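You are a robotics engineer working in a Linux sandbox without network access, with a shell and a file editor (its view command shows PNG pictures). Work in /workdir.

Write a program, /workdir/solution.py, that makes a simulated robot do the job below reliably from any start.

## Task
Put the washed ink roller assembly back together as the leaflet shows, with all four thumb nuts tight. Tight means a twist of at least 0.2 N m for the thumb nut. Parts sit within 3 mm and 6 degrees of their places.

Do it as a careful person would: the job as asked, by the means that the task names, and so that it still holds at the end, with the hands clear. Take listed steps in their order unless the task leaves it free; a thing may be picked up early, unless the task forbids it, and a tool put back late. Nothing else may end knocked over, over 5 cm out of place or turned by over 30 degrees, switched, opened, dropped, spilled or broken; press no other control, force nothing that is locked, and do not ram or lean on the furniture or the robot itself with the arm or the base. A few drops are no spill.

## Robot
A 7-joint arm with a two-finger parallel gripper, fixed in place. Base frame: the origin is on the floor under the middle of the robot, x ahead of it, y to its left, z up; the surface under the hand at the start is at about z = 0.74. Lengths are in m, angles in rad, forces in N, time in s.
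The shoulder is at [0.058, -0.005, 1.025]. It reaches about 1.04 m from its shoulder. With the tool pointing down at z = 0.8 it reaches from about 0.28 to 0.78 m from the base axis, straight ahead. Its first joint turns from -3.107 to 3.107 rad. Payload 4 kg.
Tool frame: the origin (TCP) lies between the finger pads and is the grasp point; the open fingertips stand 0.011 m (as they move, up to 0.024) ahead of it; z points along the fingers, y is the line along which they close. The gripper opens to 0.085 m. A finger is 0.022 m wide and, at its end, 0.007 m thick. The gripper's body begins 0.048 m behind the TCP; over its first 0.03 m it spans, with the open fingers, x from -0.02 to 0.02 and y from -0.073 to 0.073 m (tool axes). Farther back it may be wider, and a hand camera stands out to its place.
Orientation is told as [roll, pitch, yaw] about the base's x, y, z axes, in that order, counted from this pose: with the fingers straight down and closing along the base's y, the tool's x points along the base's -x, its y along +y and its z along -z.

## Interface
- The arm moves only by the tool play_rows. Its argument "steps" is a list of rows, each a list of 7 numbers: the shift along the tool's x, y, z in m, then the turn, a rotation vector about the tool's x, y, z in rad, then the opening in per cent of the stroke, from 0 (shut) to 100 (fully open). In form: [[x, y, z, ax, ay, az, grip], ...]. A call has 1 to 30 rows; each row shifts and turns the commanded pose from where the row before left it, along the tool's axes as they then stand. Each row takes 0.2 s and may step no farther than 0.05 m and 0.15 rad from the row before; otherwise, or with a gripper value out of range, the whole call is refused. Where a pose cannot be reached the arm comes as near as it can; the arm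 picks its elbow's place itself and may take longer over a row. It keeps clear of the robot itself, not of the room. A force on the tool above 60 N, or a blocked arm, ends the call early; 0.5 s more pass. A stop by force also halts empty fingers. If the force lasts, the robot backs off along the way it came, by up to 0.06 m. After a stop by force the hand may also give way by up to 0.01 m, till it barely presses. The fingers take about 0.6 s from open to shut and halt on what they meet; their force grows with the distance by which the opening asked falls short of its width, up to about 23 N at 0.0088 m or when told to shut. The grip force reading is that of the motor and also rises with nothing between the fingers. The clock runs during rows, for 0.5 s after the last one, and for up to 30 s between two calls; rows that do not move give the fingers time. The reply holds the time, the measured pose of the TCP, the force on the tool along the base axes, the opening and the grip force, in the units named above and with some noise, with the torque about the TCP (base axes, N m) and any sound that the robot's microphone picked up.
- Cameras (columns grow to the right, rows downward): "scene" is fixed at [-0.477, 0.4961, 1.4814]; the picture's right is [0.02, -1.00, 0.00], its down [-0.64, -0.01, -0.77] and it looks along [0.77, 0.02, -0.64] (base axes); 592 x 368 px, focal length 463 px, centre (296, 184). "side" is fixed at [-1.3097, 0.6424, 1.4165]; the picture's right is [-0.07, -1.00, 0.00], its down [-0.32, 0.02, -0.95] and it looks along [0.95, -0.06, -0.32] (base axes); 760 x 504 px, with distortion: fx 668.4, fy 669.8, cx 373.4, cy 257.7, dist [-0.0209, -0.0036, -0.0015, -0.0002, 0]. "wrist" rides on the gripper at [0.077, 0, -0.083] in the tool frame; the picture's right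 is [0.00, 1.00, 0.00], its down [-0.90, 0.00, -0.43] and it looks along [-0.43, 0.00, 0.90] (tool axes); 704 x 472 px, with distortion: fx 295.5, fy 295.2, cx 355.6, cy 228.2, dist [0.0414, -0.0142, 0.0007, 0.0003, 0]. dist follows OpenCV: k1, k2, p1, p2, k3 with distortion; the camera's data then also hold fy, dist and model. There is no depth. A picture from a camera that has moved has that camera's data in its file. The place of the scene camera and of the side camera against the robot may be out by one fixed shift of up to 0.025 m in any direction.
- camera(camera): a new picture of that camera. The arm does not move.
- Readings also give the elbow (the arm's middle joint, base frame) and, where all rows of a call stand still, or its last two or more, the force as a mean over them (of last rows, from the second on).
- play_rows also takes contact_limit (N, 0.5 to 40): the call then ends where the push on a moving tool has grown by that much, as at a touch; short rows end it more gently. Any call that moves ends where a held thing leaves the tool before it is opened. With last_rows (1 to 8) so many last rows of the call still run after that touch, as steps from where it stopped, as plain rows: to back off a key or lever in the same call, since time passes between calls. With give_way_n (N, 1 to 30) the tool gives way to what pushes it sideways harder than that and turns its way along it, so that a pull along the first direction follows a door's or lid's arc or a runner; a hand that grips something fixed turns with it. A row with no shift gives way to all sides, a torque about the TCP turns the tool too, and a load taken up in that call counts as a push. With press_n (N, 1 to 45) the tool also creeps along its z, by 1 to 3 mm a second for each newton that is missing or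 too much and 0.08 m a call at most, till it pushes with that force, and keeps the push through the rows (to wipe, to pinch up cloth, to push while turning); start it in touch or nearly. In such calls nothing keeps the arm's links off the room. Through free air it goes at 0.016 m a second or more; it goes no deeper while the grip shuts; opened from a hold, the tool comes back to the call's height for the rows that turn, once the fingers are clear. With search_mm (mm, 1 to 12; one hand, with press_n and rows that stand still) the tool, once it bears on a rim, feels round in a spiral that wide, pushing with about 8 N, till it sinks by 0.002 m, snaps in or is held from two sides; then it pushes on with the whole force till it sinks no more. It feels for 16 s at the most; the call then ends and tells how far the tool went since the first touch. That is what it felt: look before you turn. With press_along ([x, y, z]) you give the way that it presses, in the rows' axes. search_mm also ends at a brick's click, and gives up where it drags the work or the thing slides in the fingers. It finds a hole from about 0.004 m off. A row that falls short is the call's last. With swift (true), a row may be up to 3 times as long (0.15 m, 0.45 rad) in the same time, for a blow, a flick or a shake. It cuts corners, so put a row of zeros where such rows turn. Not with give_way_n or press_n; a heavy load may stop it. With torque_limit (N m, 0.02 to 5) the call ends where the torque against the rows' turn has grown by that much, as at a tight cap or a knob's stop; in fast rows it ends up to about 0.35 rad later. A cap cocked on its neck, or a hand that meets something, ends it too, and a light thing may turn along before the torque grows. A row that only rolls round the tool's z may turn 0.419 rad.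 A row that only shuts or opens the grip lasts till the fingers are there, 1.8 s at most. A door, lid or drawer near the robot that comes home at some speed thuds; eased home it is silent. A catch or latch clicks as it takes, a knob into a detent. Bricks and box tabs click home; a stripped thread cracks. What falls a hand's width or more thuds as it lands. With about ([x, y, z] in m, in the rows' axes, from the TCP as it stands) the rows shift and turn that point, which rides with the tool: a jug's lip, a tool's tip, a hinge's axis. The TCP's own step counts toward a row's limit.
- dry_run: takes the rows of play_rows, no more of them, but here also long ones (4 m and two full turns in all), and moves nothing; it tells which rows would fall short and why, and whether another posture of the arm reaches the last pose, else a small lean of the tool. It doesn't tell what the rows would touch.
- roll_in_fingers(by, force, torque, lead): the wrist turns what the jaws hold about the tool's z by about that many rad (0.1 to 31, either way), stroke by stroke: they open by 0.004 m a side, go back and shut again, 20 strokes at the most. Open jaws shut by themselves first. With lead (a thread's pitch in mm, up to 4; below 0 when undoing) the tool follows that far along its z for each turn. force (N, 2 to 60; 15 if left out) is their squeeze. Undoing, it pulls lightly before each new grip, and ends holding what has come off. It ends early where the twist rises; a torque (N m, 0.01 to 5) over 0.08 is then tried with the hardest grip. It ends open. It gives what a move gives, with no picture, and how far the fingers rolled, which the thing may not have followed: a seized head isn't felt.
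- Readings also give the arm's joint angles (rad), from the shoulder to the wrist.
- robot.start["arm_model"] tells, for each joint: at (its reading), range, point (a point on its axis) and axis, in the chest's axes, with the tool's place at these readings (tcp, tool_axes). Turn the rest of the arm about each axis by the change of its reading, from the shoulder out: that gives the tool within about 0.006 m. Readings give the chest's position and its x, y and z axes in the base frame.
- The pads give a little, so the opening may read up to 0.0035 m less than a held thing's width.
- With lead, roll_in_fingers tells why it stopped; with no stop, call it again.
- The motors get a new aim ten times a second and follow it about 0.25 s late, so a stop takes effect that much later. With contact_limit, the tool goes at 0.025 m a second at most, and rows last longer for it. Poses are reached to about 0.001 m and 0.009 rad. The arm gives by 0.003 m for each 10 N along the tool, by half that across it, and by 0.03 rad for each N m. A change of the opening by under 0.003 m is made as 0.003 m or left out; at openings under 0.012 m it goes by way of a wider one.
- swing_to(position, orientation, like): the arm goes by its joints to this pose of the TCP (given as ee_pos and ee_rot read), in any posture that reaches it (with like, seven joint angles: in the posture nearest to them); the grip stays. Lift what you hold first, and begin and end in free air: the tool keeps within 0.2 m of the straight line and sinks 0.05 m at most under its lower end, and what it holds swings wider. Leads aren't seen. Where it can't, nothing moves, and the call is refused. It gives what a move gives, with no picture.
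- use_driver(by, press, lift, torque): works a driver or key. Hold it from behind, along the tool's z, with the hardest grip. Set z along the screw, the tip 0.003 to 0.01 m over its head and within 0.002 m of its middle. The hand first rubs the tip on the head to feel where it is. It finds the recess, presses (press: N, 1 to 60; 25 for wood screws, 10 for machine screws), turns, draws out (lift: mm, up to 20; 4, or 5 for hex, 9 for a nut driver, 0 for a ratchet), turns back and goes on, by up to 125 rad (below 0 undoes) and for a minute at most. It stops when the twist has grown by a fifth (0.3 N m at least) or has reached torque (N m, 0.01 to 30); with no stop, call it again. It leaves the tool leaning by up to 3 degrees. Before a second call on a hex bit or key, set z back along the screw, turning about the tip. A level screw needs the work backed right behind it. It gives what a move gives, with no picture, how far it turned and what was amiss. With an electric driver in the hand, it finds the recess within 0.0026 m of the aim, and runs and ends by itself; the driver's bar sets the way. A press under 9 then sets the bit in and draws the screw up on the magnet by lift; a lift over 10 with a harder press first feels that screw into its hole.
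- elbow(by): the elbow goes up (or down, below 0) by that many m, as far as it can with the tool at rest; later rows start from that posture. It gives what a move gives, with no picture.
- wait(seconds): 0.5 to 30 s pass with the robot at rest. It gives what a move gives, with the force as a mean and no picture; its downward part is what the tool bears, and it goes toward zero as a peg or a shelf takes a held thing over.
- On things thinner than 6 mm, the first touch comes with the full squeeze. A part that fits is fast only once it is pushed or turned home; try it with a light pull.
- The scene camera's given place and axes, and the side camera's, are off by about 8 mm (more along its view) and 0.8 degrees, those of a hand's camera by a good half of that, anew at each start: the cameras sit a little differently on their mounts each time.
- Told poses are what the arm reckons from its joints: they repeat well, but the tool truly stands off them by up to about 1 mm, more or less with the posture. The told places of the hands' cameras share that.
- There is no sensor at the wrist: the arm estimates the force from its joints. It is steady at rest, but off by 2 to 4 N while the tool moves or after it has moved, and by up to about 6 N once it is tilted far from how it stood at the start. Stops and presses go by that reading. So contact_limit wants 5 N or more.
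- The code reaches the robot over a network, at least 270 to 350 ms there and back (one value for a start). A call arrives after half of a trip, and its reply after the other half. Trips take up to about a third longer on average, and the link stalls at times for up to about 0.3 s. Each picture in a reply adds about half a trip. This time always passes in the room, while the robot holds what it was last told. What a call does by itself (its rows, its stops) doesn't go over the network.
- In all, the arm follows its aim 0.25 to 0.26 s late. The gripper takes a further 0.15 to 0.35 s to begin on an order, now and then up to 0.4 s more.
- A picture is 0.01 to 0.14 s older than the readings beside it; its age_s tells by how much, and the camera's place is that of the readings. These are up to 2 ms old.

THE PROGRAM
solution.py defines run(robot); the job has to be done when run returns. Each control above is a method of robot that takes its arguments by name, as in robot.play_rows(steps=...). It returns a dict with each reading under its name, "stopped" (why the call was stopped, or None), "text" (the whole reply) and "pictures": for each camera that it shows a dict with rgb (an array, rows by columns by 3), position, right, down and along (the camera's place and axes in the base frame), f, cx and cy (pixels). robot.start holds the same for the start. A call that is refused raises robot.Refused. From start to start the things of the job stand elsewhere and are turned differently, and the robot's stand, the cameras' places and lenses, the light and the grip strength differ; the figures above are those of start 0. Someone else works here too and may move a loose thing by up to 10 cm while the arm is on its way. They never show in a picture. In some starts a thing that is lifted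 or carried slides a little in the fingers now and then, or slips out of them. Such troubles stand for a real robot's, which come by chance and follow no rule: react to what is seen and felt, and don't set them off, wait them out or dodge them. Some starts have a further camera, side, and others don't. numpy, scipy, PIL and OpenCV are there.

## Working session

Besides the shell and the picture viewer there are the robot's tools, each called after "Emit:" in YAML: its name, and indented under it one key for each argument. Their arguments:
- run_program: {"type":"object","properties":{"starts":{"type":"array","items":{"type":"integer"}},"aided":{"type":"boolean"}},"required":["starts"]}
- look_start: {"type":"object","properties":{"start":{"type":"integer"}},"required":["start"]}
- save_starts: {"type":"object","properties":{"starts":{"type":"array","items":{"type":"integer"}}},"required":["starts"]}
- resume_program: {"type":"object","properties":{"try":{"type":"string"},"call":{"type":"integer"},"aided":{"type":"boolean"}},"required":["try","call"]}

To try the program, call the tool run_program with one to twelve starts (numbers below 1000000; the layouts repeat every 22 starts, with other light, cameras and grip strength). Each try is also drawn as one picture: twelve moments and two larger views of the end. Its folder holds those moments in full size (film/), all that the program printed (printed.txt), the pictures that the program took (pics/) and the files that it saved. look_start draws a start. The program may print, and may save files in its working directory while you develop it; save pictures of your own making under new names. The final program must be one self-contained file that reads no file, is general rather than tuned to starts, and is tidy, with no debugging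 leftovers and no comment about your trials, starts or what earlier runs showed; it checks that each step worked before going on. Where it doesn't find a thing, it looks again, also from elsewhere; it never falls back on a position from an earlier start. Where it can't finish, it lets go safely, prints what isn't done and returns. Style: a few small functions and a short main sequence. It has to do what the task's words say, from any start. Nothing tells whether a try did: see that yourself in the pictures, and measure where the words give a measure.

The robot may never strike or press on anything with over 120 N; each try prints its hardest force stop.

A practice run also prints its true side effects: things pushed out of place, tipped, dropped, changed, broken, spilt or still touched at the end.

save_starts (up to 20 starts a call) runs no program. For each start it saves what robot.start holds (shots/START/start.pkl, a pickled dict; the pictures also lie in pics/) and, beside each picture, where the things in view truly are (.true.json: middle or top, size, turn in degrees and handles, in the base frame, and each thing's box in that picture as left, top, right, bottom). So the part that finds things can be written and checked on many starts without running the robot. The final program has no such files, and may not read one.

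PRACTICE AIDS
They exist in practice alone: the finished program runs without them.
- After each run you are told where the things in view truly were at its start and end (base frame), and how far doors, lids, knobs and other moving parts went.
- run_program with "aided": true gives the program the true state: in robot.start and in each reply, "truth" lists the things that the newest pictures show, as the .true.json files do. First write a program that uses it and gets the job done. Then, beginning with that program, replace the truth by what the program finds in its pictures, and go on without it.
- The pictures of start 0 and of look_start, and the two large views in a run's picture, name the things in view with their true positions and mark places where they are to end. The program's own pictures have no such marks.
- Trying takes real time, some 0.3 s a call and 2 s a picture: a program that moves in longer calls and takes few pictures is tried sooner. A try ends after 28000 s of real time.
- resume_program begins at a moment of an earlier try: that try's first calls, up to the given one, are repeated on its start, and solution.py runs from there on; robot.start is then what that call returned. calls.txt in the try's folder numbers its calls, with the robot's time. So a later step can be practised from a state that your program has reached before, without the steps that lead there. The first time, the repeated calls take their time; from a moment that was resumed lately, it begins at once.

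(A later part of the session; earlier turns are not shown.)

View /workdir/tmp/a.png

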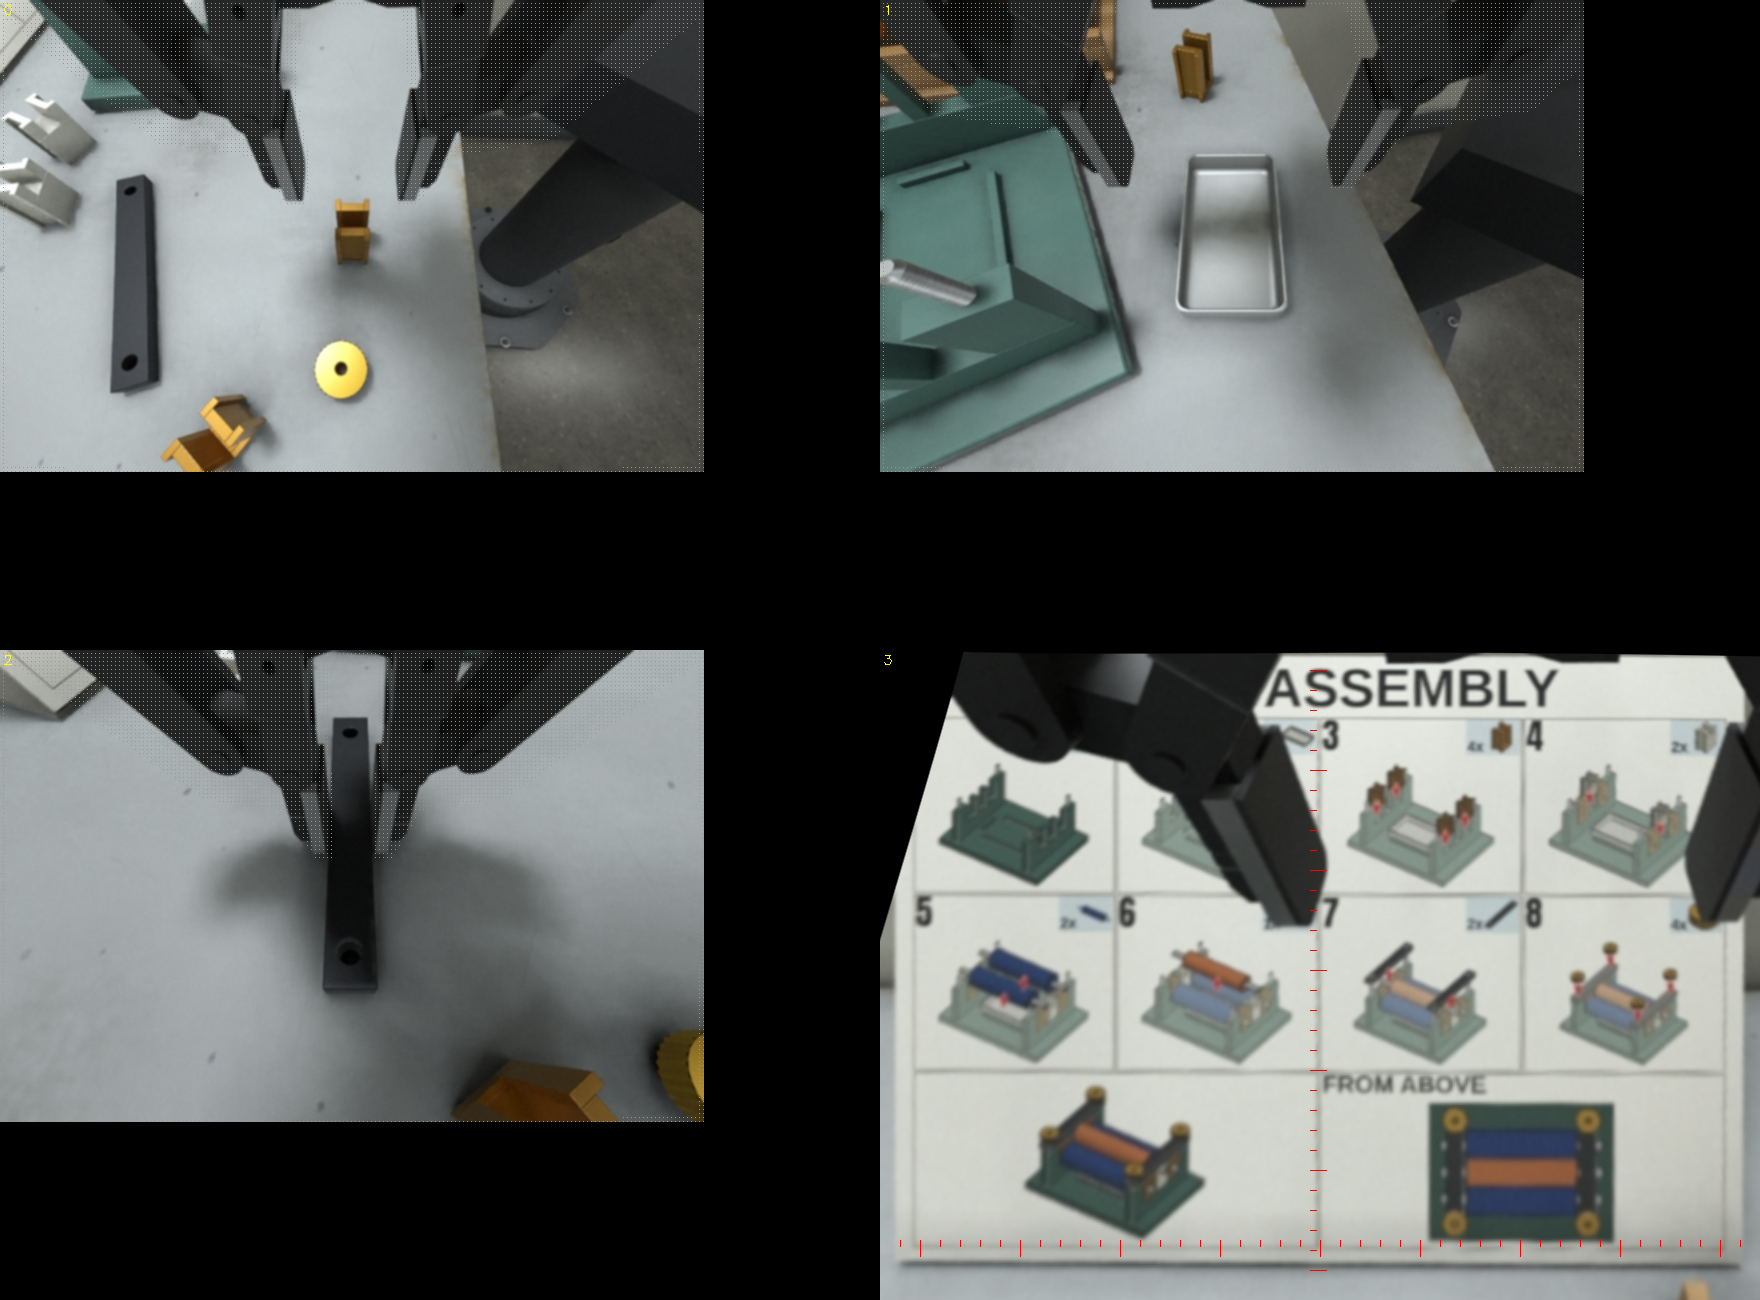

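```bash
cd /workdir && ls -la . src runs && cat src/a_geometry.py src/b_kinds.py src/c_vision.py
```

```text
.:
total 80
drwxr-xr-x  8 agent agent 4096 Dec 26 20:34 .
drwxr-xr-x 22 root  root  4096 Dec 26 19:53 ..
-rw-r--r--  1 agent agent 1985 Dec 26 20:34 devlib.py
-rw-r--r--  1 agent agent 2793 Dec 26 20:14 lib0.py
-rw-r--r--  1 agent agent  563 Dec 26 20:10 m1.py
-rw-r--r--  1 agent agent 2013 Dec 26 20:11 m2.py
-rw-r--r--  1 agent agent 2216 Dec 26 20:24 m3.py
-rw-r--r--  1 agent agent 8251 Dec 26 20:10 meas.py
-rw-r--r--  1 agent agent  852 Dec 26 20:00 montage.py
drwxr-xr-x  2 agent agent 4096 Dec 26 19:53 pics
drwxr-xr-x 15 agent agent 4096 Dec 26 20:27 runs
drwxr-xr-x 42 agent agent 4096 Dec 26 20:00 shots
-rw-r--r--  1 agent agent 3734 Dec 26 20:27 solution.py
drwxr-xr-x  2 agent agent 4096 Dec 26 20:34 src
drwxr-xr-x  3 agent agent 4096 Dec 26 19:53 start0
-rw-r--r--  1 agent agent  905 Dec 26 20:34 t1.py
drwxr-xr-x  2 agent agent 4096 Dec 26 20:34 tmp
-rw-r--r--  1 agent agent  377 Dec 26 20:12 truth.py

runs:
total 60
drwxr-xr-x 15 agent agent 4096 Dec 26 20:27 .
drwxr-xr-x  8 agent agent 4096 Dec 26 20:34 ..
drwxr-xr-x  4 agent agent 4096 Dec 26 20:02 003_start0
drwxr-xr-x  4 agent agent 4096 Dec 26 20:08 004_start0
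drwxr-xr-x  4 agent agent 4096 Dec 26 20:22 005_start0
drwxr-xr-x  4 agent agent 4096 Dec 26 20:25 006_start13
drwxr-xr-x  4 agent agent 4096 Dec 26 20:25 006_start17
drwxr-xr-x  4 agent agent 4096 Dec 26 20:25 006_start2
drwxr-xr-x  4 agent agent 4096 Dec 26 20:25 006_start20
drwxr-xr-x  4 agent agent 4096 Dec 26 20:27 007_start13
drwxr-xr-x  4 agent agent 4096 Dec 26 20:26 007_start2
drwxr-xr-x  4 agent agent 4096 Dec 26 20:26 007_start20
drwxr-xr-x  4 agent agent 4096 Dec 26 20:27 007_start6
drwxr-xr-x  4 agent agent 4096 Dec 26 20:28 008_start25
drwxr-xr-x  4 agent agent 4096 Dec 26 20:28 008_start6

src:
total 36
drwxr-xr-x 2 agent agent  4096 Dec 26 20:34 .
drwxr-xr-x 8 agent agent  4096 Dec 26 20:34 ..
-rw-r--r-- 1 agent agent  8259 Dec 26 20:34 a_geometry.py
-rw-r--r-- 1 agent agent  2205 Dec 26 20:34 b_kinds.py
-rw-r--r-- 1 agent agent 10727 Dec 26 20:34 c_vision.py
"""Reassemble the ink roller unit in the order of its leaflet.

Edge models of the parts are matched to the hand camera's pictures. Every part is looked at before
it is gripped, measured again in the fingers over the frame, felt into its seat and then checked.
"""
from dataclasses import dataclass, field
from functools import lru_cache
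from itertools import product

import cv2
import numpy as np
from scipy.spatial.transform import Rotation

MM = 0.001
DEG = np.pi / 180
TABLE_Z = 0.74                           # first guess; measured with the frame
SHOULDER = np.array([0.06, 0.0, 1.025])
UPPER_ARM, FOREARM, WRIST_TO_TCP = 0.421, 0.314, 0.31
FINGERS_DOWN = np.diag([-1.0, 1.0, -1.0])


class Trouble(Exception):
    """A step that cannot be finished."""


# ---------------------------------------------------------------- poses

def pose(xyz=(0, 0, 0), turn=(0, 0, 0)):
    """A 4 x 4 pose from a position and a rotation vector or matrix."""
    out = np.eye(4)
    out[:3, 3] = xyz
    out[:3, :3] = turn if np.ndim(turn) == 2 else Rotation.from_rotvec(turn).as_matrix()
    return out


def spin(axis, angle):
    return pose(turn=np.eye(3)[axis] * angle)


def raised(place, height):
    return pose((0, 0, height)) @ place


def apply(place, points):
    return points @ place[:3, :3].T + place[:3, 3]


def rotvec(place):
    return Rotation.from_matrix(place[:3, :3]).as_rotvec()


def unit(vectors):
    return vectors / (np.linalg.norm(vectors, axis=-1, keepdims=True) + 1e-12)


def apart(a, b):
    return np.linalg.norm(a[:3, 3] - b[:3, 3])


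inv = np.linalg.inv


# ---------------------------------------------------------------- shapes (sizes in mm)

def prism(outline, low, high, axis=2):
    """A convex outline drawn out along an axis: its planes, and its edges with their two normals."""
    flat = np.array(outline, float) * MM
    if np.linalg.det([flat[1] - flat[0], flat[2] - flat[1]]) < 0:
        flat = flat[::-1]
    low, high = sorted((low * MM, high * MM))
    bottom, top = (np.roll(np.c_[flat, np.full(len(flat), z)], axis + 1, 1) for z in (low, high))
    up = np.eye(3)[axis]
    sides = unit(np.cross(np.roll(top, -1, 0) - top, up))
    planes = np.r_[np.c_[sides, (sides * top).sum(1)], [[*up, high], [*-up, -low]]]
    edges = []
    for i, side in enumerate(sides):
        j = (i + 1) % len(sides)
        edges += [(top[i], top[j], side, up), (bottom[i], bottom[j], side, -up),
                  (bottom[j], top[j], side, sides[j])]
    return planes, edges


def box(x0, x1, y0, y1, z0, z1):
    return prism([(x0, y0), (x1, y0), (x1, y1), (x0, y1)], z0, z1)


def circle(radius, x=0, y=0, corners=24):
    angles = np.arange(corners) * 2 * np.pi / corners
    return np.c_[x + radius * np.cos(angles), y + radius * np.sin(angles)]


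def rounded(half_x, half_y, radius):
    arcs = [(np.sign(np.cos(a)), np.sign(np.sin(a)), a) for a in (np.arange(16) + 0.5) * np.pi / 8]
    return [(i * (half_x - radius) + radius * np.cos(a) / 0.98, j * (half_y - radius) + radius * np.sin(a) / 0.98)
            for i, j, a in arcs]


def marking(outline, height):
    """The edges of an outline that lies in an upward face, such as the rim of a hole."""
    return [(a, b, -side, up) for a, b, side, up in prism(outline, 0, height)[1][::3]]


class Shape:
    """A union of prisms, with points every `step` mm along the edges that show on it."""

    def __init__(self, prisms, step, marks=()):
        self.planes = np.vstack([planes for planes, _ in prisms])
        self.first = np.cumsum([0] + [len(planes) for planes, _ in prisms[:-1]])
        rows = self._sample([edge for _, edges in prisms for edge in edges], step)
        filled = sum(self.distance(rows[:, 0] + 0.05 * MM * (i * rows[:, 2] + j * rows[:, 3])) < 0
                     for i, j in ((1, 1), (1, -1), (-1, 1)))
        rows = rows[filled % 2 == 0]
        if marks:
            rows = np.r_[rows, self._sample(marks, step)]
        self.points, self.tangents, self.face_a, self.face_b = rows.transpose(1, 0, 2)
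        self.smooth = (self.face_a * self.face_b).sum(1) > 0.8
        self.size = np.linalg.norm(self.points, axis=1).max()

    @staticmethod
    def _sample(edges, step):
        rows = []
        for a, b, face_a, face_b in edges:
            count = max(1, round(np.linalg.norm(b - a) / (step * MM)))
            rows += [(a + (b - a) * (k + 0.5) / count, unit(b - a), face_a, face_b) for k in range(count)]
        return np.array(rows)

    def distance(self, points):
        """How far points lie outside (never overrated); below 0 inside."""
        outside = points @ self.planes[:, :3].T - self.planes[:, 3]
        return np.maximum.reduceat(outside, self.first, axis=1).min(1)

    def hides(self, points, eye, grown):
        """Which of the points this shape, grown by a margin, hides from the eye."""
        slope = (eye - points) @ self.planes[:, :3].T + 1e-12
        crossing = (self.planes[:, 3] + grown - points @ self.planes[:, :3].T) / slope
        enter = np.maximum.reduceat(np.where(slope < 0, crossing, 0), self.first, axis=1)
        leave = np.minimum.reduceat(np.where(slope > 0, crossing, 1), self.first, axis=1)
        return (np.maximum(enter, 0) < leave).any(1)

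    def shows(self, eye):
        """Which of its edge points show to the eye."""
        sight = eye - self.points
        outline = (sight * self.face_a).sum(1) * (sight * self.face_b).sum(1) < 0
        seen = outline | ~self.smooth
        seen[seen] = ~self.hides(self.points[seen], eye, -0.15 * MM)
        return seen


SIDES = (-1, 1)
CORNERS = list(product(SIDES, SIDES))
PLATE_TOP, SLOT_FLOOR, WALL_TOP, BAR_TOP, STUD_TOP = 14, 41, 77, 87, 98.5
WALL_X, SLOT_Y, STUD_Y = 72, 29, 56


def frame_shape():
    parts = [box(-99.6, 99.6, -74.6, 74.6, 0, PLATE_TOP)]
    for i in SIDES:
        parts += [box(66 * i, 78 * i, -68, 68, PLATE_TOP, SLOT_FLOOR),
                  box(-29, 29, 29.6 * i, 33.3 * i, PLATE_TOP, 19), box(51.3 * i, 55 * i, -18, 18, PLATE_TOP, 19)]
    for i, j in CORNERS:
        parts += [box(66 * i, 78 * i, 10.5 * j, 18.5 * j, SLOT_FLOOR, WALL_TOP),
                  box(66 * i, 78 * i, 39.5 * j, 68 * j, SLOT_FLOOR, WALL_TOP),
                  prism(circle(3, WALL_X * i, STUD_Y * j, 12), WALL_TOP, STUD_TOP)]
    return Shape(parts, 4)


def bearing_shape(floor):
    parts = [box(-9.5, 9.5, -5.5, 5.5, 0, floor)] + [box(-9.5, 9.5, 5.5 * j, 10 * j, 0, 36) for j in SIDES]
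    return Shape(parts + [box(6.5 * i, 9.5 * i, 10 * j, 13 * j, 0, 36) for i, j in CORNERS], 2)


def roller_shape(radius):
    return Shape([prism(circle(radius), -59.7, 59.7, axis=0), prism(circle(5, corners=16), -87.7, 87.7, axis=0)], 4)


def leaflet_shape():
    """A sheet of 420 x 297 mm that leans back by 30 degrees on its stand, with its printed rules."""
    up, face = np.array([0.5, 0, 0.866]), np.array([-0.866, 0, 0.5])
    across = np.array([0, 1.0, 0])
    rules = [((s * up - 204 * across) * MM, (s * up + 204 * across) * MM, up, face) for s in LEAFLET_RULES]
    rules += [((8 * up + y * across) * MM, (262 * up + y * across) * MM, across, face) for y in (-204, 0, 204)]
    return Shape([prism([(0, 0), (259, 149.5), (258, 151.5), (0, 2.5)], -210, 210, axis=1)], 8, rules)


LEAFLET_RULES = (8, 91, 176, 262)


def tip_ahead(opening):
    """How far the fingertips stand ahead of the TCP; they swing forward as they shut."""
    return np.sqrt(0.0575 ** 2 - (opening / 2 - 0.0057) ** 2) - 0.033


@lru_cache(maxsize=None)
def hand_shape(opening_mm, whole=False):
    """The fingers in the tool frame; if whole, also the wrist, the camera and the box behind it."""
    half, tip = opening_mm / 2, tip_ahead(opening_mm * MM) / MM
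    pad = [(half, tip), (half + 7.5, tip), (half + 15, tip - 38), (half, tip - 38)]
    link = [(half, tip - 37), (half + 33, tip - 44), (max(half + 33, 66), -62), (72, -95), (0, -95)]
    parts = [box(-36, 36, -36, 36, -110, -66)]
    for j in SIDES:
        parts += [prism([(y * j, z) for y, z in pad], -11, 11, axis=0),
                  prism([(y * j, z) for y, z in link], -20, 20, axis=0)]
    if whole:
        parts += [prism(circle(48, corners=10), -360, -95), box(40, 112, -26, 26, -140, -70),
                  box(-78, -30, -32, 32, -150, -85)]
    return Shape(parts, 7)


# ---------------------------------------------------------------- the things of the job

@dataclass(eq=False)
class Kind:
    name: str
    shape: Shape                # what it looks like
    bulk: Shape                 # what the hand keeps clear of
    colour: str
    cell: float                 # grid of the search over the table, mm
    levels: tuple               # heights of the edges that this search uses, mm
    lies: list = field(default_factory=lambda: [pose()])   # ways to rest on the table, the usual one first


@dataclass(eq=False)
class Thing:
    kind: Kind
    pose: np.ndarray
    match: float = 0.0          # how well its edges met the pictures, 0 to 1
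    fitted: bool = False        # it is in its place on the frame


def block(half_x, half_y, low, high):
    return Shape([box(-half_x, half_x, -half_y, half_y, low, high)], 6)


def bearing_kind(name, floor, colour):
    return Kind(name, bearing_shape(floor), block(9.5, 13, 0, 36), colour, 1.5, (36,))


def roller_kind(name, radius, colour):
    shape = roller_shape(radius)
    return Kind(name, shape, shape, colour, 3, (29,), [pose((0, 0, 29 * MM))])


FRAME_SHAPE = frame_shape()
FRAME = Kind('roller frame', FRAME_SHAPE, FRAME_SHAPE, 'green', 4, (PLATE_TOP, WALL_TOP))
LEAFLET = Kind('leaflet', leaflet_shape(),
               Shape([prism([(0, 0), (259, 149), (0, 190)], -210, 210, axis=1)], 12),
               'any', 6, (4, 79, 152, 227, 259))
PAN = Kind('drip pan', Shape([prism(rounded(50, 28, 6), 0, 16)], 4, marking(rounded(48.5, 26.5, 4.5), 16)),
           block(50, 28, 0, 16), 'grey', 2.5, (16,))
BRONZE = bearing_kind('bronze bearing', 6, 'warm')
NYLON = bearing_kind('nylon bearing', 24, 'grey')
RUBBER = roller_kind('rubber roller', 18, 'blue')
COPPER = roller_kind('copper roller', 15, 'warm')
BAR = Kind('keeper bar', Shape([box(-68, 68, -9, 9, 0, 10)], 3,
                               [e for i in SIDES for e in marking(circle(4, STUD_Y * i, 0, 12), 10)]),
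           block(68, 9, 0, 10), 'dark', 2.5, (10,))
NUT = Kind('thumb nut', Shape([prism(circle(13.5), 5, 14)], 3, marking(circle(3.3, corners=12), 14)),
           Shape([prism(circle(13.5, corners=12), 0, 14)], 6), 'warm', 1.5, (14,))


# ---------------------------------------------------------------- seeing

class View:
    """A picture of the hand camera, with its pose and its edges."""

    def __init__(self, picture, mount, tool, opening):
        u, _, vt = np.linalg.svd(np.array([picture['right'], picture['down'], picture['along']]).T)
        self.told = pose(picture['position'], u @ vt)
        self.mount = mount      # shared by all views: where the camera truly sits, from its told place
        self.focal = np.array([picture['f'], picture.get('fy', picture['f'])])
        self.centre = np.array([picture['cx'], picture['cy']]) - 0.5
        self.lens = picture.get('dist', np.zeros(5))
        self.tool = tool
        self.fingers = hand_shape(round(opening / MM))
        self.image = cv2.GaussianBlur(picture['rgb'].astype(np.float32), (0, 0), 0.7)
        pixels = self.image[::6, ::6].reshape(-1, 3)
        light = pixels.sum(1)
        self.white = np.median(pixels[light >= np.percentile(light, 60)], axis=0)
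        dx, dy = (cv2.Sobel(self.image, -1, i, 1 - i, scale=1 / 8) for i in (1, 0))
        edges = np.dstack([(dx * dx).sum(2), (dy * dy).sum(2), (dx * dy).sum(2)])
        power = edges[..., 0] + edges[..., 1]
        self.grain = max(4.0, 4 * np.sqrt(np.median(power)))
        self.edges = edges / (power + self.grain ** 2)[..., None]

    @property
    def camera(self):
        return self.told @ self.mount

    def project(self, points):
        seen = apply(inv(self.camera), points)
        x, y = np.clip(seen[..., :2] / np.maximum(seen[..., 2:], 1e-3), -2, 2).T
        k1, k2, p1, p2, k3 = self.lens
        r = x * x + y * y
        gain = 1 + r * (k1 + r * (k2 + r * k3))
        bent = np.array([x * gain + 2 * p1 * x * y + p2 * (r + 2 * x * x),
                         y * gain + 2 * p2 * x * y + p1 * (r + 2 * y * y)])
        return bent.T * self.focal + self.centre

    def sees(self, points, others=()):
        """Which points lie in the picture with neither the fingers nor other things before them."""
        pixels = self.project(points)
        seen = ((pixels > 4) & (pixels < np.array(self.image.shape[1::-1]) - 5)).all(1)
        for shape, place in [(self.fingers, self.tool)] + [(t.kind.shape, t.pose) for t in others]:
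            back = inv(place)
            seen[seen] = ~shape.hides(apply(back, points[seen]), apply(back, self.camera[:3, 3]), 0.5 * MM)
        return seen


def sample(image, pixels):
    pixels = pixels.astype(np.float32)
    return cv2.remap(image, pixels[..., 0], pixels[..., 1], cv2.INTER_LINEAR)


def visible_edges(view, shape, place, others):
    """The indices of a shape's edge points that a view shows."""
    shown = np.flatnonzero(shape.shows(apply(inv(place), view.camera[:3, 3])))
    return shown[view.sees(apply(place, shape.points[shown]), others)]


def edge_pixels(view, shape, place, index):
    """Edge points in the base frame, their pixels and the edges' normals in the picture."""
    points = apply(place, shape.points[index])
    pixels = view.project(points)
    along = unit(view.project(points + 0.1 * MM * shape.tangents[index] @ place[:3, :3].T) - pixels)
    return points, pixels, along[:, ::-1] * (1, -1)


def nearest_edges(view, pixels, normals, reach):
    """For each pixel the offset of the likeliest edge along its normal, and that edge's strength."""
    steps = np.arange(-reach - 1, reach + 1.01, 0.25)
    lines = pixels[:, None] + steps[:, None] * normals[:, None]
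    along = (normals[:, ::-1] * (1, -1))[:, None]
    profile = sum(sample(view.image, lines + k * along) for k in (-1, 0, 1)) / 3
    slope, steps = np.linalg.norm(profile[:, 6:] - profile[:, :-6], axis=2) / 1.5, steps[3:-3]
    peaks = np.where((slope[:, 1:-1] >= slope[:, :-2]) & (slope[:, 1:-1] > slope[:, 2:]), slope[:, 1:-1], 0)
    best = (np.sqrt(peaks) * np.exp(-1.4 * (steps[1:-1] / reach) ** 2)).argmax(1)
    power = peaks[np.arange(len(best)), best] ** 2
    return steps[best + 1], power / (power + view.grain ** 2)


def fit(shape, place, views, slack, others=(), reaches=(5, 3, 2, 1.5), mount_slack=None):
    """Move a shape until its edges meet those of the views.

    `slack` tells how far it may shift along and turn about its own axes. With `mount_slack` the
    camera's seat on the hand is found along with it.
    """
    spread = np.r_[slack, np.zeros(6) if mount_slack is None else mount_slack] + 1e-7
    moved = np.zeros(12)
    for reach in reaches:
        rows, offsets, weights = [], [], []
        for view in views:
            index = visible_edges(view, shape, place, others)
            if len(index) < 8:
                continue
            points, pixels, normals = edge_pixels(view, shape, place, index)
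            offset, strength = nearest_edges(view, pixels, normals, reach)
            pull = np.stack([((view.project(points + 0.1 * MM * axis) - pixels) * normals).sum(1)
                             for axis in np.eye(3)], axis=1) / (0.1 * MM)
            own, lens = pull @ place[:3, :3], -pull @ view.camera[:3, :3]
            rows.append(np.c_[own, np.cross(shape.points[index], own),
                              lens, np.cross(apply(inv(view.camera), points), lens)])
            offsets.append(offset)
            weights.append(strength)
        if not rows:
            break
        rows, offsets, weights = np.vstack(rows), np.concatenate(offsets), np.concatenate(weights)
        step = np.zeros(12)
        for scale in (1.0, 0.5, 0.3, 0.3):
            weighted = rows.T * weights / (1 + ((offsets - rows @ step) / (scale * reach)) ** 2)
            step = np.linalg.solve(weighted @ rows + np.diag(spread ** -2.0), weighted @ offsets - moved / spread ** 2)
        moved += step
        place = place @ pose(step[:3], step[3:6])
        if mount_slack is not None:
            views[0].mount[:] = views[0].mount @ pose(step[6:9], step[9:])
    return place


def has_colour(name, colours):
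    """Whether colours, given as shares of the table's white, are those of the named material."""
    red, green, blue = (colours / colours.sum(1, keepdims=True)).T
    light = colours.mean(1)
    plain = np.abs(red - blue) < 0.09
    test = {'any': light > 0, 'green': green - red > 0.04, 'blue': blue - red > 0.12, 'warm': red - blue > 0.1,
            'grey': plain & (np.abs(green - red) < 0.04) & (light > 0.35), 'dark': light < 0.45}[name]
    return test.mean() > (0.35 if name == 'warm' else 0.55)


def match(kind, place, views, others=()):
    """How well a thing at this pose explains the views, from 0 to 1."""
    shape, scores, colours = kind.shape, [], []
    for view in views:
        index = visible_edges(view, shape, place, others)
        if len(index) < 8:
            continue
        _, pixels, normals = edge_pixels(view, shape, place, index)
        offset, _ = nearest_edges(view, pixels, normals, 2)
        xx, yy, xy = sample(view.edges, (pixels + offset[:, None] * normals)[None])[0].T
        nx, ny = normals.T
        scores.append(np.maximum((xx - yy) * (nx * nx - ny * ny) + 4 * xy * nx * ny, 0) * np.exp(-0.5 * offset ** 2))
        inner = shape.points[index] - 1.5 * MM * (shape.face_a[index] + shape.face_b[index])
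        colours.append(sample(view.image, view.project(apply(place, inner))[None])[0] / view.white + 1e-3)
    if not scores or not has_colour(kind.colour, np.vstack(colours)):
        return 0.0
    scores = np.concatenate(scores)
    return scores.sum() / (len(scores) + 10)


def edge_map(views, grid, height, others):
    """The views' edges as they would lie on a level plane; the two layers hold the doubled angle."""
    size, cell = len(grid), grid[0, 1, 0] - grid[0, 0, 0]
    coarse = np.dstack([cv2.resize(grid, (size // 4, size // 4)), np.full((size // 4, size // 4), height)])
    total, weight = np.zeros((size, size, 2), np.float32), np.full((size, size), 0.3, np.float32)
    for view in views:
        seen = view.sees(coarse.reshape(-1, 3), others).reshape(coarse.shape[:2]).astype(np.float32)
        seen *= np.minimum(1, (0.4 / np.linalg.norm(coarse - view.camera[:3, 3], axis=2)) ** 3)
        seen, pixels = (cv2.resize(a.astype(np.float32), (size, size)) for a in (seen, view.project(coarse)))
        (uy, vy), (ux, vx) = (g.transpose(2, 0, 1) for g in np.gradient(pixels, axis=(0, 1)))
        blur = 0.45 * cell * view.focal[0] / (view.camera[2, 3] - height + 0.03)
        xx, yy, xy = sample(cv2.GaussianBlur(view.edges, (0, 0), max(blur, 0.3)), pixels).transpose(2, 0, 1)
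        a = xx * ux * ux + 2 * xy * ux * vx + yy * vx * vx
        b = xx * uy * uy + 2 * xy * uy * vy + yy * vy * vy
        c = xx * ux * uy + xy * (ux * vy + uy * vx) + yy * vx * vy
        total += np.dstack([a - b, 2 * c]) * (seen * (xx + yy) / (a + b + 1e-9))[..., None]
        weight += seen
    return total / weight[..., None]


def sweep(kind, lie, views, middle, half, others, count):
    """The likeliest poses of a thing that rests in a given way within a square on the table."""
    cell, shape = kind.cell * MM, kind.shape
    ticks = (np.arange(4 * int((half + shape.size) / cell / 2)) * cell) - half - shape.size
    grid = np.dstack(np.meshgrid(middle[0] + ticks, middle[1] + ticks))
    maps = [edge_map(views, grid, middle[2] + z * MM, others) for z in kind.levels]
    shown = shape.shows(apply(inv(lie), np.array([0.02, 0.03, 5.0])))
    points, tangents = apply(lie, shape.points[shown]), shape.tangents[shown] @ lie[:3, :3].T
    gaps = np.abs(points[:, 2:] - np.array(kind.levels) * MM)
    used = (gaps.min(1) < 6 * MM) & (np.abs(tangents[:, 2]) < 0.9)
    spots, level = (points[used, 0] + 1j * points[used, 1]) / cell, gaps.argmin(1)[used]
    slants = -unit(tangents[used, :2]) @ (1, 1j) * (unit(tangents[used, :2]) @ (1, 1j))
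    rim = int(np.abs(spots).max()) + 2
    inner = len(ticks) - 2 * rim
    best, best_yaw = np.zeros((inner, inner), np.float32), np.zeros((inner, inner), np.float32)
    turns = 1 if kind is NUT else 2 * rim
    for yaw in np.arange(turns * (2 if kind is LEAFLET else 1)) * np.pi / turns:
        score = np.zeros_like(best)
        for spot, slant, k in zip(spots * np.exp(1j * yaw), slants * np.exp(2j * yaw), level):
            x, y = rim + round(spot.real), rim + round(spot.imag)
            part = maps[k][y:y + inner, x:x + inner]
            score += part[..., 0] * np.float32(slant.real) + part[..., 1] * np.float32(slant.imag)
        best_yaw[score > best] = yaw
        best = np.maximum(best, score)
    peaks = np.argwhere((best == cv2.dilate(best, np.ones((9, 9)))) & (best > 0.3 * best.max()))
    peaks = sorted(map(tuple, peaks), key=lambda p: -best[p])[:count]
    return [pose((*grid[y + rim, x + rim], middle[2]), (0, 0, best_yaw[y, x])) @ lie for y, x in peaks]
```

```bash
cd /workdir && cat devlib.py truth.py montage.py lib0.py; cat solution.py
```

```text
import os
os.environ.setdefault('OMP_NUM_THREADS','1'); os.environ.setdefault('OPENBLAS_NUM_THREADS','1')
import glob,pickle,time,types,sys,numpy as np,cv2
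from montage import montage
import truth
def build():
    return ''.join(open(f).read() for f in sorted(glob.glob('/workdir/src/*.py')))
S=types.ModuleType('S'); sys.modules['S']=S
open('/workdir/tmp/built.py','w').write(build())
exec(compile(build(),'/workdir/tmp/built.py','exec'),S.__dict__)
def toolpose(r): return S.pose(r['ee_pos'],S.Rotation.from_euler('xyz',r['ee_rot']).as_matrix()@S.FINGERS_DOWN)
def oldviews(run,mount=None):
    mount=np.eye(4) if mount is None else mount; out={}
    for n,r in pickle.load(open(f'/workdir/runs/{run}/log.pkl','rb')):
        if 'wrist' in r['pictures']:
            out[n]=S.View(r['pictures']['wrist'],mount,toolpose(r['last']),r['last']['opening']); out[n].rgb=r['pictures']['wrist']['rgb']
    return out
def overlay(v,things,s=1,hand=False,crop=None):
    im=cv2.resize(np.clip(v.image,0,255).astype(np.uint8)[...,::-1],None,fx=s,fy=s,interpolation=cv2.INTER_CUBIC).copy()
    allp=[]
    for t in things:
        i=S.visible_edges(v,t.kind.shape,t.pose,[o for o in things if o is not t])
        P=v.project(S.apply(t.pose,t.kind.shape.points[i])); allp.append(P)
        for p in (P+.5)*s-.5: cv2.circle(im,(int(p[0]*8),int(p[1]*8)),5,(0,0,255),-1,cv2.LINE_AA,3)
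    if hand:
        g=np.mgrid[0:472:4,0:704:4].reshape(2,-1).T[:,::-1]
        d=np.c_[cv2.undistortPoints(g[:,None].astype(float),np.array([[v.focal[0],0,v.centre[0]],[0,v.focal[1],v.centre[1]],[0,0,1]]),v.lens)[:,0],np.ones(len(g))]
        for p in g[~v.sees(S.apply(v.camera,d*0.5))]: cv2.circle(im,(int(p[0]*s),int(p[1]*s)),0,(0,255,0),-1)
    if crop is not None and len(allp[0]):
        lo=np.maximum((allp[0].min(0)-crop)*s,0).astype(int); hi=((allp[0].max(0)+crop)*s).astype(int); im=im[lo[1]:hi[1],lo[0]:hi[0]]
    return im[::-1,::-1].copy()
def yaw(T): return np.degrees(np.arctan2(T[1,0],T[0,0]))
import json,pickle,numpy as np
def things(s):
    out={}
    for k in range(s%22,60,22):
        for c in ['scene','wrist','side']:
            try: t=json.load(open(f'/workdir/shots/{k}/pics/000_{c}.true.json'))['things']
            except FileNotFoundError: continue
            for x in t: out.setdefault((x['name'],tuple(x['centre'][:2])),x)
    return list(out.values())
import sys, cv2, numpy as np
def montage(files, out, cols=3, scale=1.0, labels=None):
    ims=[]
    for i,f in enumerate(files):
        im=cv2.imread(f) if isinstance(f,str) else f.copy()
        if scale!=1: im=cv2.resize(im,None,fx=scale,fy=scale,interpolation=cv2.INTER_AREA if scale<1 else cv2.INTER_CUBIC)
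        lab = labels[i] if labels else (f if isinstance(f,str) else str(i))
        cv2.putText(im,str(lab)[-34:],(3,14),0,0.45,(0,255,255),1)
        ims.append(im)
    h=max(i.shape[0] for i in ims); w=max(i.shape[1] for i in ims)
    rows=(len(ims)+cols-1)//cols
    M=np.zeros((rows*h,cols*w,3),np.uint8)
    for k,im in enumerate(ims):
        M[k//cols*h:k//cols*h+im.shape[0],k%cols*w:k%cols*w+im.shape[1]]=im
    cv2.imwrite(out,M)
if __name__=='__main__':
    montage(sys.argv[4:],sys.argv[1],int(sys.argv[2]),float(sys.argv[3]))
import numpy as np, pickle, time
from scipy.spatial.transform import Rotation as Rot
R0=np.diag([-1.,1,-1])
def rpy2R(r): return Rot.from_euler('xyz',r).as_matrix()@R0
def R2rpy(R): return Rot.from_matrix(R@R0).as_euler('xyz')
CAM_P=np.array([0.077,0,-0.083])
def cam_pose(target, dist, az, el):
    """tool pose that puts the wrist camera at dist from target, looking along azimuth az, el below the horizon"""
    tilt=np.arctan2(0.43,0.9)
    pitch=-(np.pi/2-el-tilt)
    R=rpy2R([0,pitch,az])
    al=R@np.array([-0.4293,0,0.9032])
    return np.array(target)-dist*al-R@CAM_P,R
def pose(p,yaw=0,R=None):
    T=np.eye(4); T[:3,3]=p; T[:3,:3]=rpy2R([0,0,yaw]) if R is None else R; return T
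def Rz(a): return Rot.from_rotvec([0,0,a]).as_matrix()
def tip(w): return 0.011+np.sqrt(0.0575**2-(0.037-(0.0854-w)/2)**2)-0.044
LOG=[]
class Arm:
    def __init__(s,robot):
        s.robot=robot; s.r=robot.start; s.cmd=s.now(); s.grip=100
    def now(s): return pose(s.r['ee_pos'],R=rpy2R(s.r['ee_rot']))
    def rel(s,T):
        y=R2rpy(T[:3,:3])[2]; return (y-np.arctan2(T[1,3],T[0,3]-.06))%(2*np.pi)-2*np.pi
    def say(s,tag):
        r=s.r; N=s.now(); print('%-8s t=%.1f'%(tag,r['clock']),np.round(N[:3,3],4),'err',np.round((N[:3,3]-s.cmd[:3,3])*1000,1),np.round(Rot.from_matrix(N[:3,:3]@s.cmd[:3,:3].T).as_rotvec()*1000),'F',r['wrist_force'],'op',r['opening'],r['gripper_force'],r['stopped'] or '',[l for l in r['text'].split('\n') if l.split(':')[0] not in KNOWN])
    def rows(s,Ts,tag='',**kw):
        st=[];A=s.cmd
        for T in Ts:
            D=np.linalg.inv(A)@T; st.append([float(x) for x in (*D[:3,3],*Rot.from_matrix(D[:3,:3]).as_rotvec(),s.grip)]); A=T
        s.r=s.robot.play_rows(steps=st,**kw); s.cmd=A; s.say(tag)
        if s.r['stopped'] or 'press_n' in kw: s.cmd=s.now()
        return s.r
    def to(s,T,tag='',step=0.045,**kw):
        A=s.cmd; ya,yb=R2rpy(A[:3,:3])[2],R2rpy(T[:3,:3])[2]
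        az=lambda T:np.arctan2(T[1,3],T[0,3]-.06)
        dy=s.rel(T)+az(T)-s.rel(A)-az(A)
        rest=Rot.from_matrix(Rz(-dy)@T[:3,:3]@A[:3,:3].T).as_rotvec()
        n=max(1,int(np.ceil(max(np.linalg.norm(T[:3,3]-A[:3,3])/step,(abs(dy)+np.linalg.norm(rest))/0.14))))
        Ts=[pose(A[:3,3]+(T[:3,3]-A[:3,3])*k/n,R=Rz(dy*k/n)@Rot.from_rotvec(rest*k/n).as_matrix()@A[:3,:3]) for k in range(1,n+1)]
        for i in range(0,n,30): s.rows(Ts[i:i+30],tag,**kw)
        return s.r
    def jaws(s,w,tag='jaws'):
        s.grip=float(np.clip(w/0.085*100,0,100)); return s.rows([s.cmd],tag)
    def shot(s,name,cam='wrist'):
        r=s.robot.camera(camera=cam); r['last']=dict(s.r); LOG.append((name,r))
KNOWN={'clock','ee_pos','ee_rot','wrist_force','moment','opening','gripper_force','joint angles','elbow','chest position','chest axes',"joints allow a turn about the tool's z of"}
import numpy as np, pickle, time
from scipy.spatial.transform import Rotation as Rot
R0=np.diag([-1.,1,-1])
def rpy2R(r): return Rot.from_euler('xyz',r).as_matrix()@R0
def R2rpy(R): return Rot.from_matrix(R@R0).as_euler('xyz')
CAM_P=np.array([0.077,0,-0.083])
def cam_pose(target, dist, az, el):
    """tool pose that puts the wrist camera at dist from target, looking along azimuth az, el below the horizon"""
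    tilt=np.arctan2(0.43,0.9)
    pitch=-(np.pi/2-el-tilt)
    R=rpy2R([0,pitch,az])
    al=R@np.array([-0.4293,0,0.9032])
    return np.array(target)-dist*al-R@CAM_P,R
def pose(p,yaw=0,R=None):
    T=np.eye(4); T[:3,3]=p; T[:3,:3]=rpy2R([0,0,yaw]) if R is None else R; return T
def Rz(a): return Rot.from_rotvec([0,0,a]).as_matrix()
def tip(w): return 0.011+np.sqrt(0.0575**2-(0.037-(0.0854-w)/2)**2)-0.044
LOG=[]
class Arm:
    def __init__(s,robot):
        s.robot=robot; s.r=robot.start; s.cmd=s.now(); s.grip=100
    def now(s): return pose(s.r['ee_pos'],R=rpy2R(s.r['ee_rot']))
    def rel(s,T):
        y=R2rpy(T[:3,:3])[2]; return (y-np.arctan2(T[1,3],T[0,3]-.06))%(2*np.pi)-2*np.pi
    def say(s,tag):
        r=s.r; N=s.now(); print('%-8s t=%.1f'%(tag,r['clock']),np.round(N[:3,3],4),'err',np.round((N[:3,3]-s.cmd[:3,3])*1000,1),np.round(Rot.from_matrix(N[:3,:3]@s.cmd[:3,:3].T).as_rotvec()*1000),'F',r['wrist_force'],'op',r['opening'],r['gripper_force'],r['stopped'] or '',[l for l in r['text'].split('\n') if l.split(':')[0] not in KNOWN])
    def rows(s,Ts,tag='',**kw):
        st=[];A=s.cmd
        for T in Ts:
            D=np.linalg.inv(A)@T; st.append([float(x) for x in (*D[:3,3],*Rot.from_matrix(D[:3,:3]).as_rotvec(),s.grip)]); A=T
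        s.r=s.robot.play_rows(steps=st,**kw); s.cmd=A; s.say(tag)
        if s.r['stopped'] or 'press_n' in kw: s.cmd=s.now()
        return s.r
    def to(s,T,tag='',step=0.045,**kw):
        A=s.cmd; ya,yb=R2rpy(A[:3,:3])[2],R2rpy(T[:3,:3])[2]
        az=lambda T:np.arctan2(T[1,3],T[0,3]-.06)
        dy=s.rel(T)+az(T)-s.rel(A)-az(A)
        rest=Rot.from_matrix(Rz(-dy)@T[:3,:3]@A[:3,:3].T).as_rotvec()
        n=max(1,int(np.ceil(max(np.linalg.norm(T[:3,3]-A[:3,3])/step,(abs(dy)+np.linalg.norm(rest))/0.14))))
        Ts=[pose(A[:3,3]+(T[:3,3]-A[:3,3])*k/n,R=Rz(dy*k/n)@Rot.from_rotvec(rest*k/n).as_matrix()@A[:3,:3]) for k in range(1,n+1)]
        for i in range(0,n,30): s.rows(Ts[i:i+30],tag,**kw)
        return s.r
    def jaws(s,w,tag='jaws'):
        s.grip=float(np.clip(w/0.085*100,0,100)); return s.rows([s.cmd],tag)
    def shot(s,name,cam='wrist'):
        r=s.robot.camera(camera=cam); r['last']=dict(s.r); LOG.append((name,r))
KNOWN={'clock','ee_pos','ee_rot','wrist_force','moment','opening','gripper_force','joint angles','elbow','chest position','chest axes',"joints allow a turn about the tool's z of"}
def polar(r,az,z): return np.array([0.06+r*np.cos(az),r*np.sin(az),z])
def run(robot):
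    a=Arm(robot); p=robot.start['ee_pos']; az=np.arctan2(p[1],p[0]-.06)
    for r,z,rel in [(0.5,1.1,-1.57),(0.4,1.1,-1.57),(0.33,1.1,-1.57),(0.4,1.1,-0.5)]:
        T=pose(polar(r,az,z),az+rel)
        try:
            o=robot.swing_to(position=T[:3,3].tolist(),orientation=R2rpy(T[:3,:3]).tolist(),like=[az,0.3,0,1.4,0,1.4,np.pi+rel])
            print(r,z,rel,o['joint angles'],o['clock'],o['stopped'])
        except robot.Refused as e: print(r,z,rel,e)
    T=pose(polar(0.56,0.8,1.04),0.8-1.57)
    o=robot.swing_to(position=T[:3,3].tolist(),orientation=R2rpy(T[:3,:3]).tolist(),like=[0.8,0.62,0,1.0,0,1.5,1.57]); a.r=o; a.cmd=T
    print(o['joint angles'],o['clock'])
    for az in np.arange(1.0,2.4,0.2):
        a.to(pose(polar(0.56,az,1.04),az-1.57),'az%.1f'%az); print(a.r['joint angles'])
    print(robot.dry_run(steps=[[0,0.5,0,0,0,0,100]]))
```

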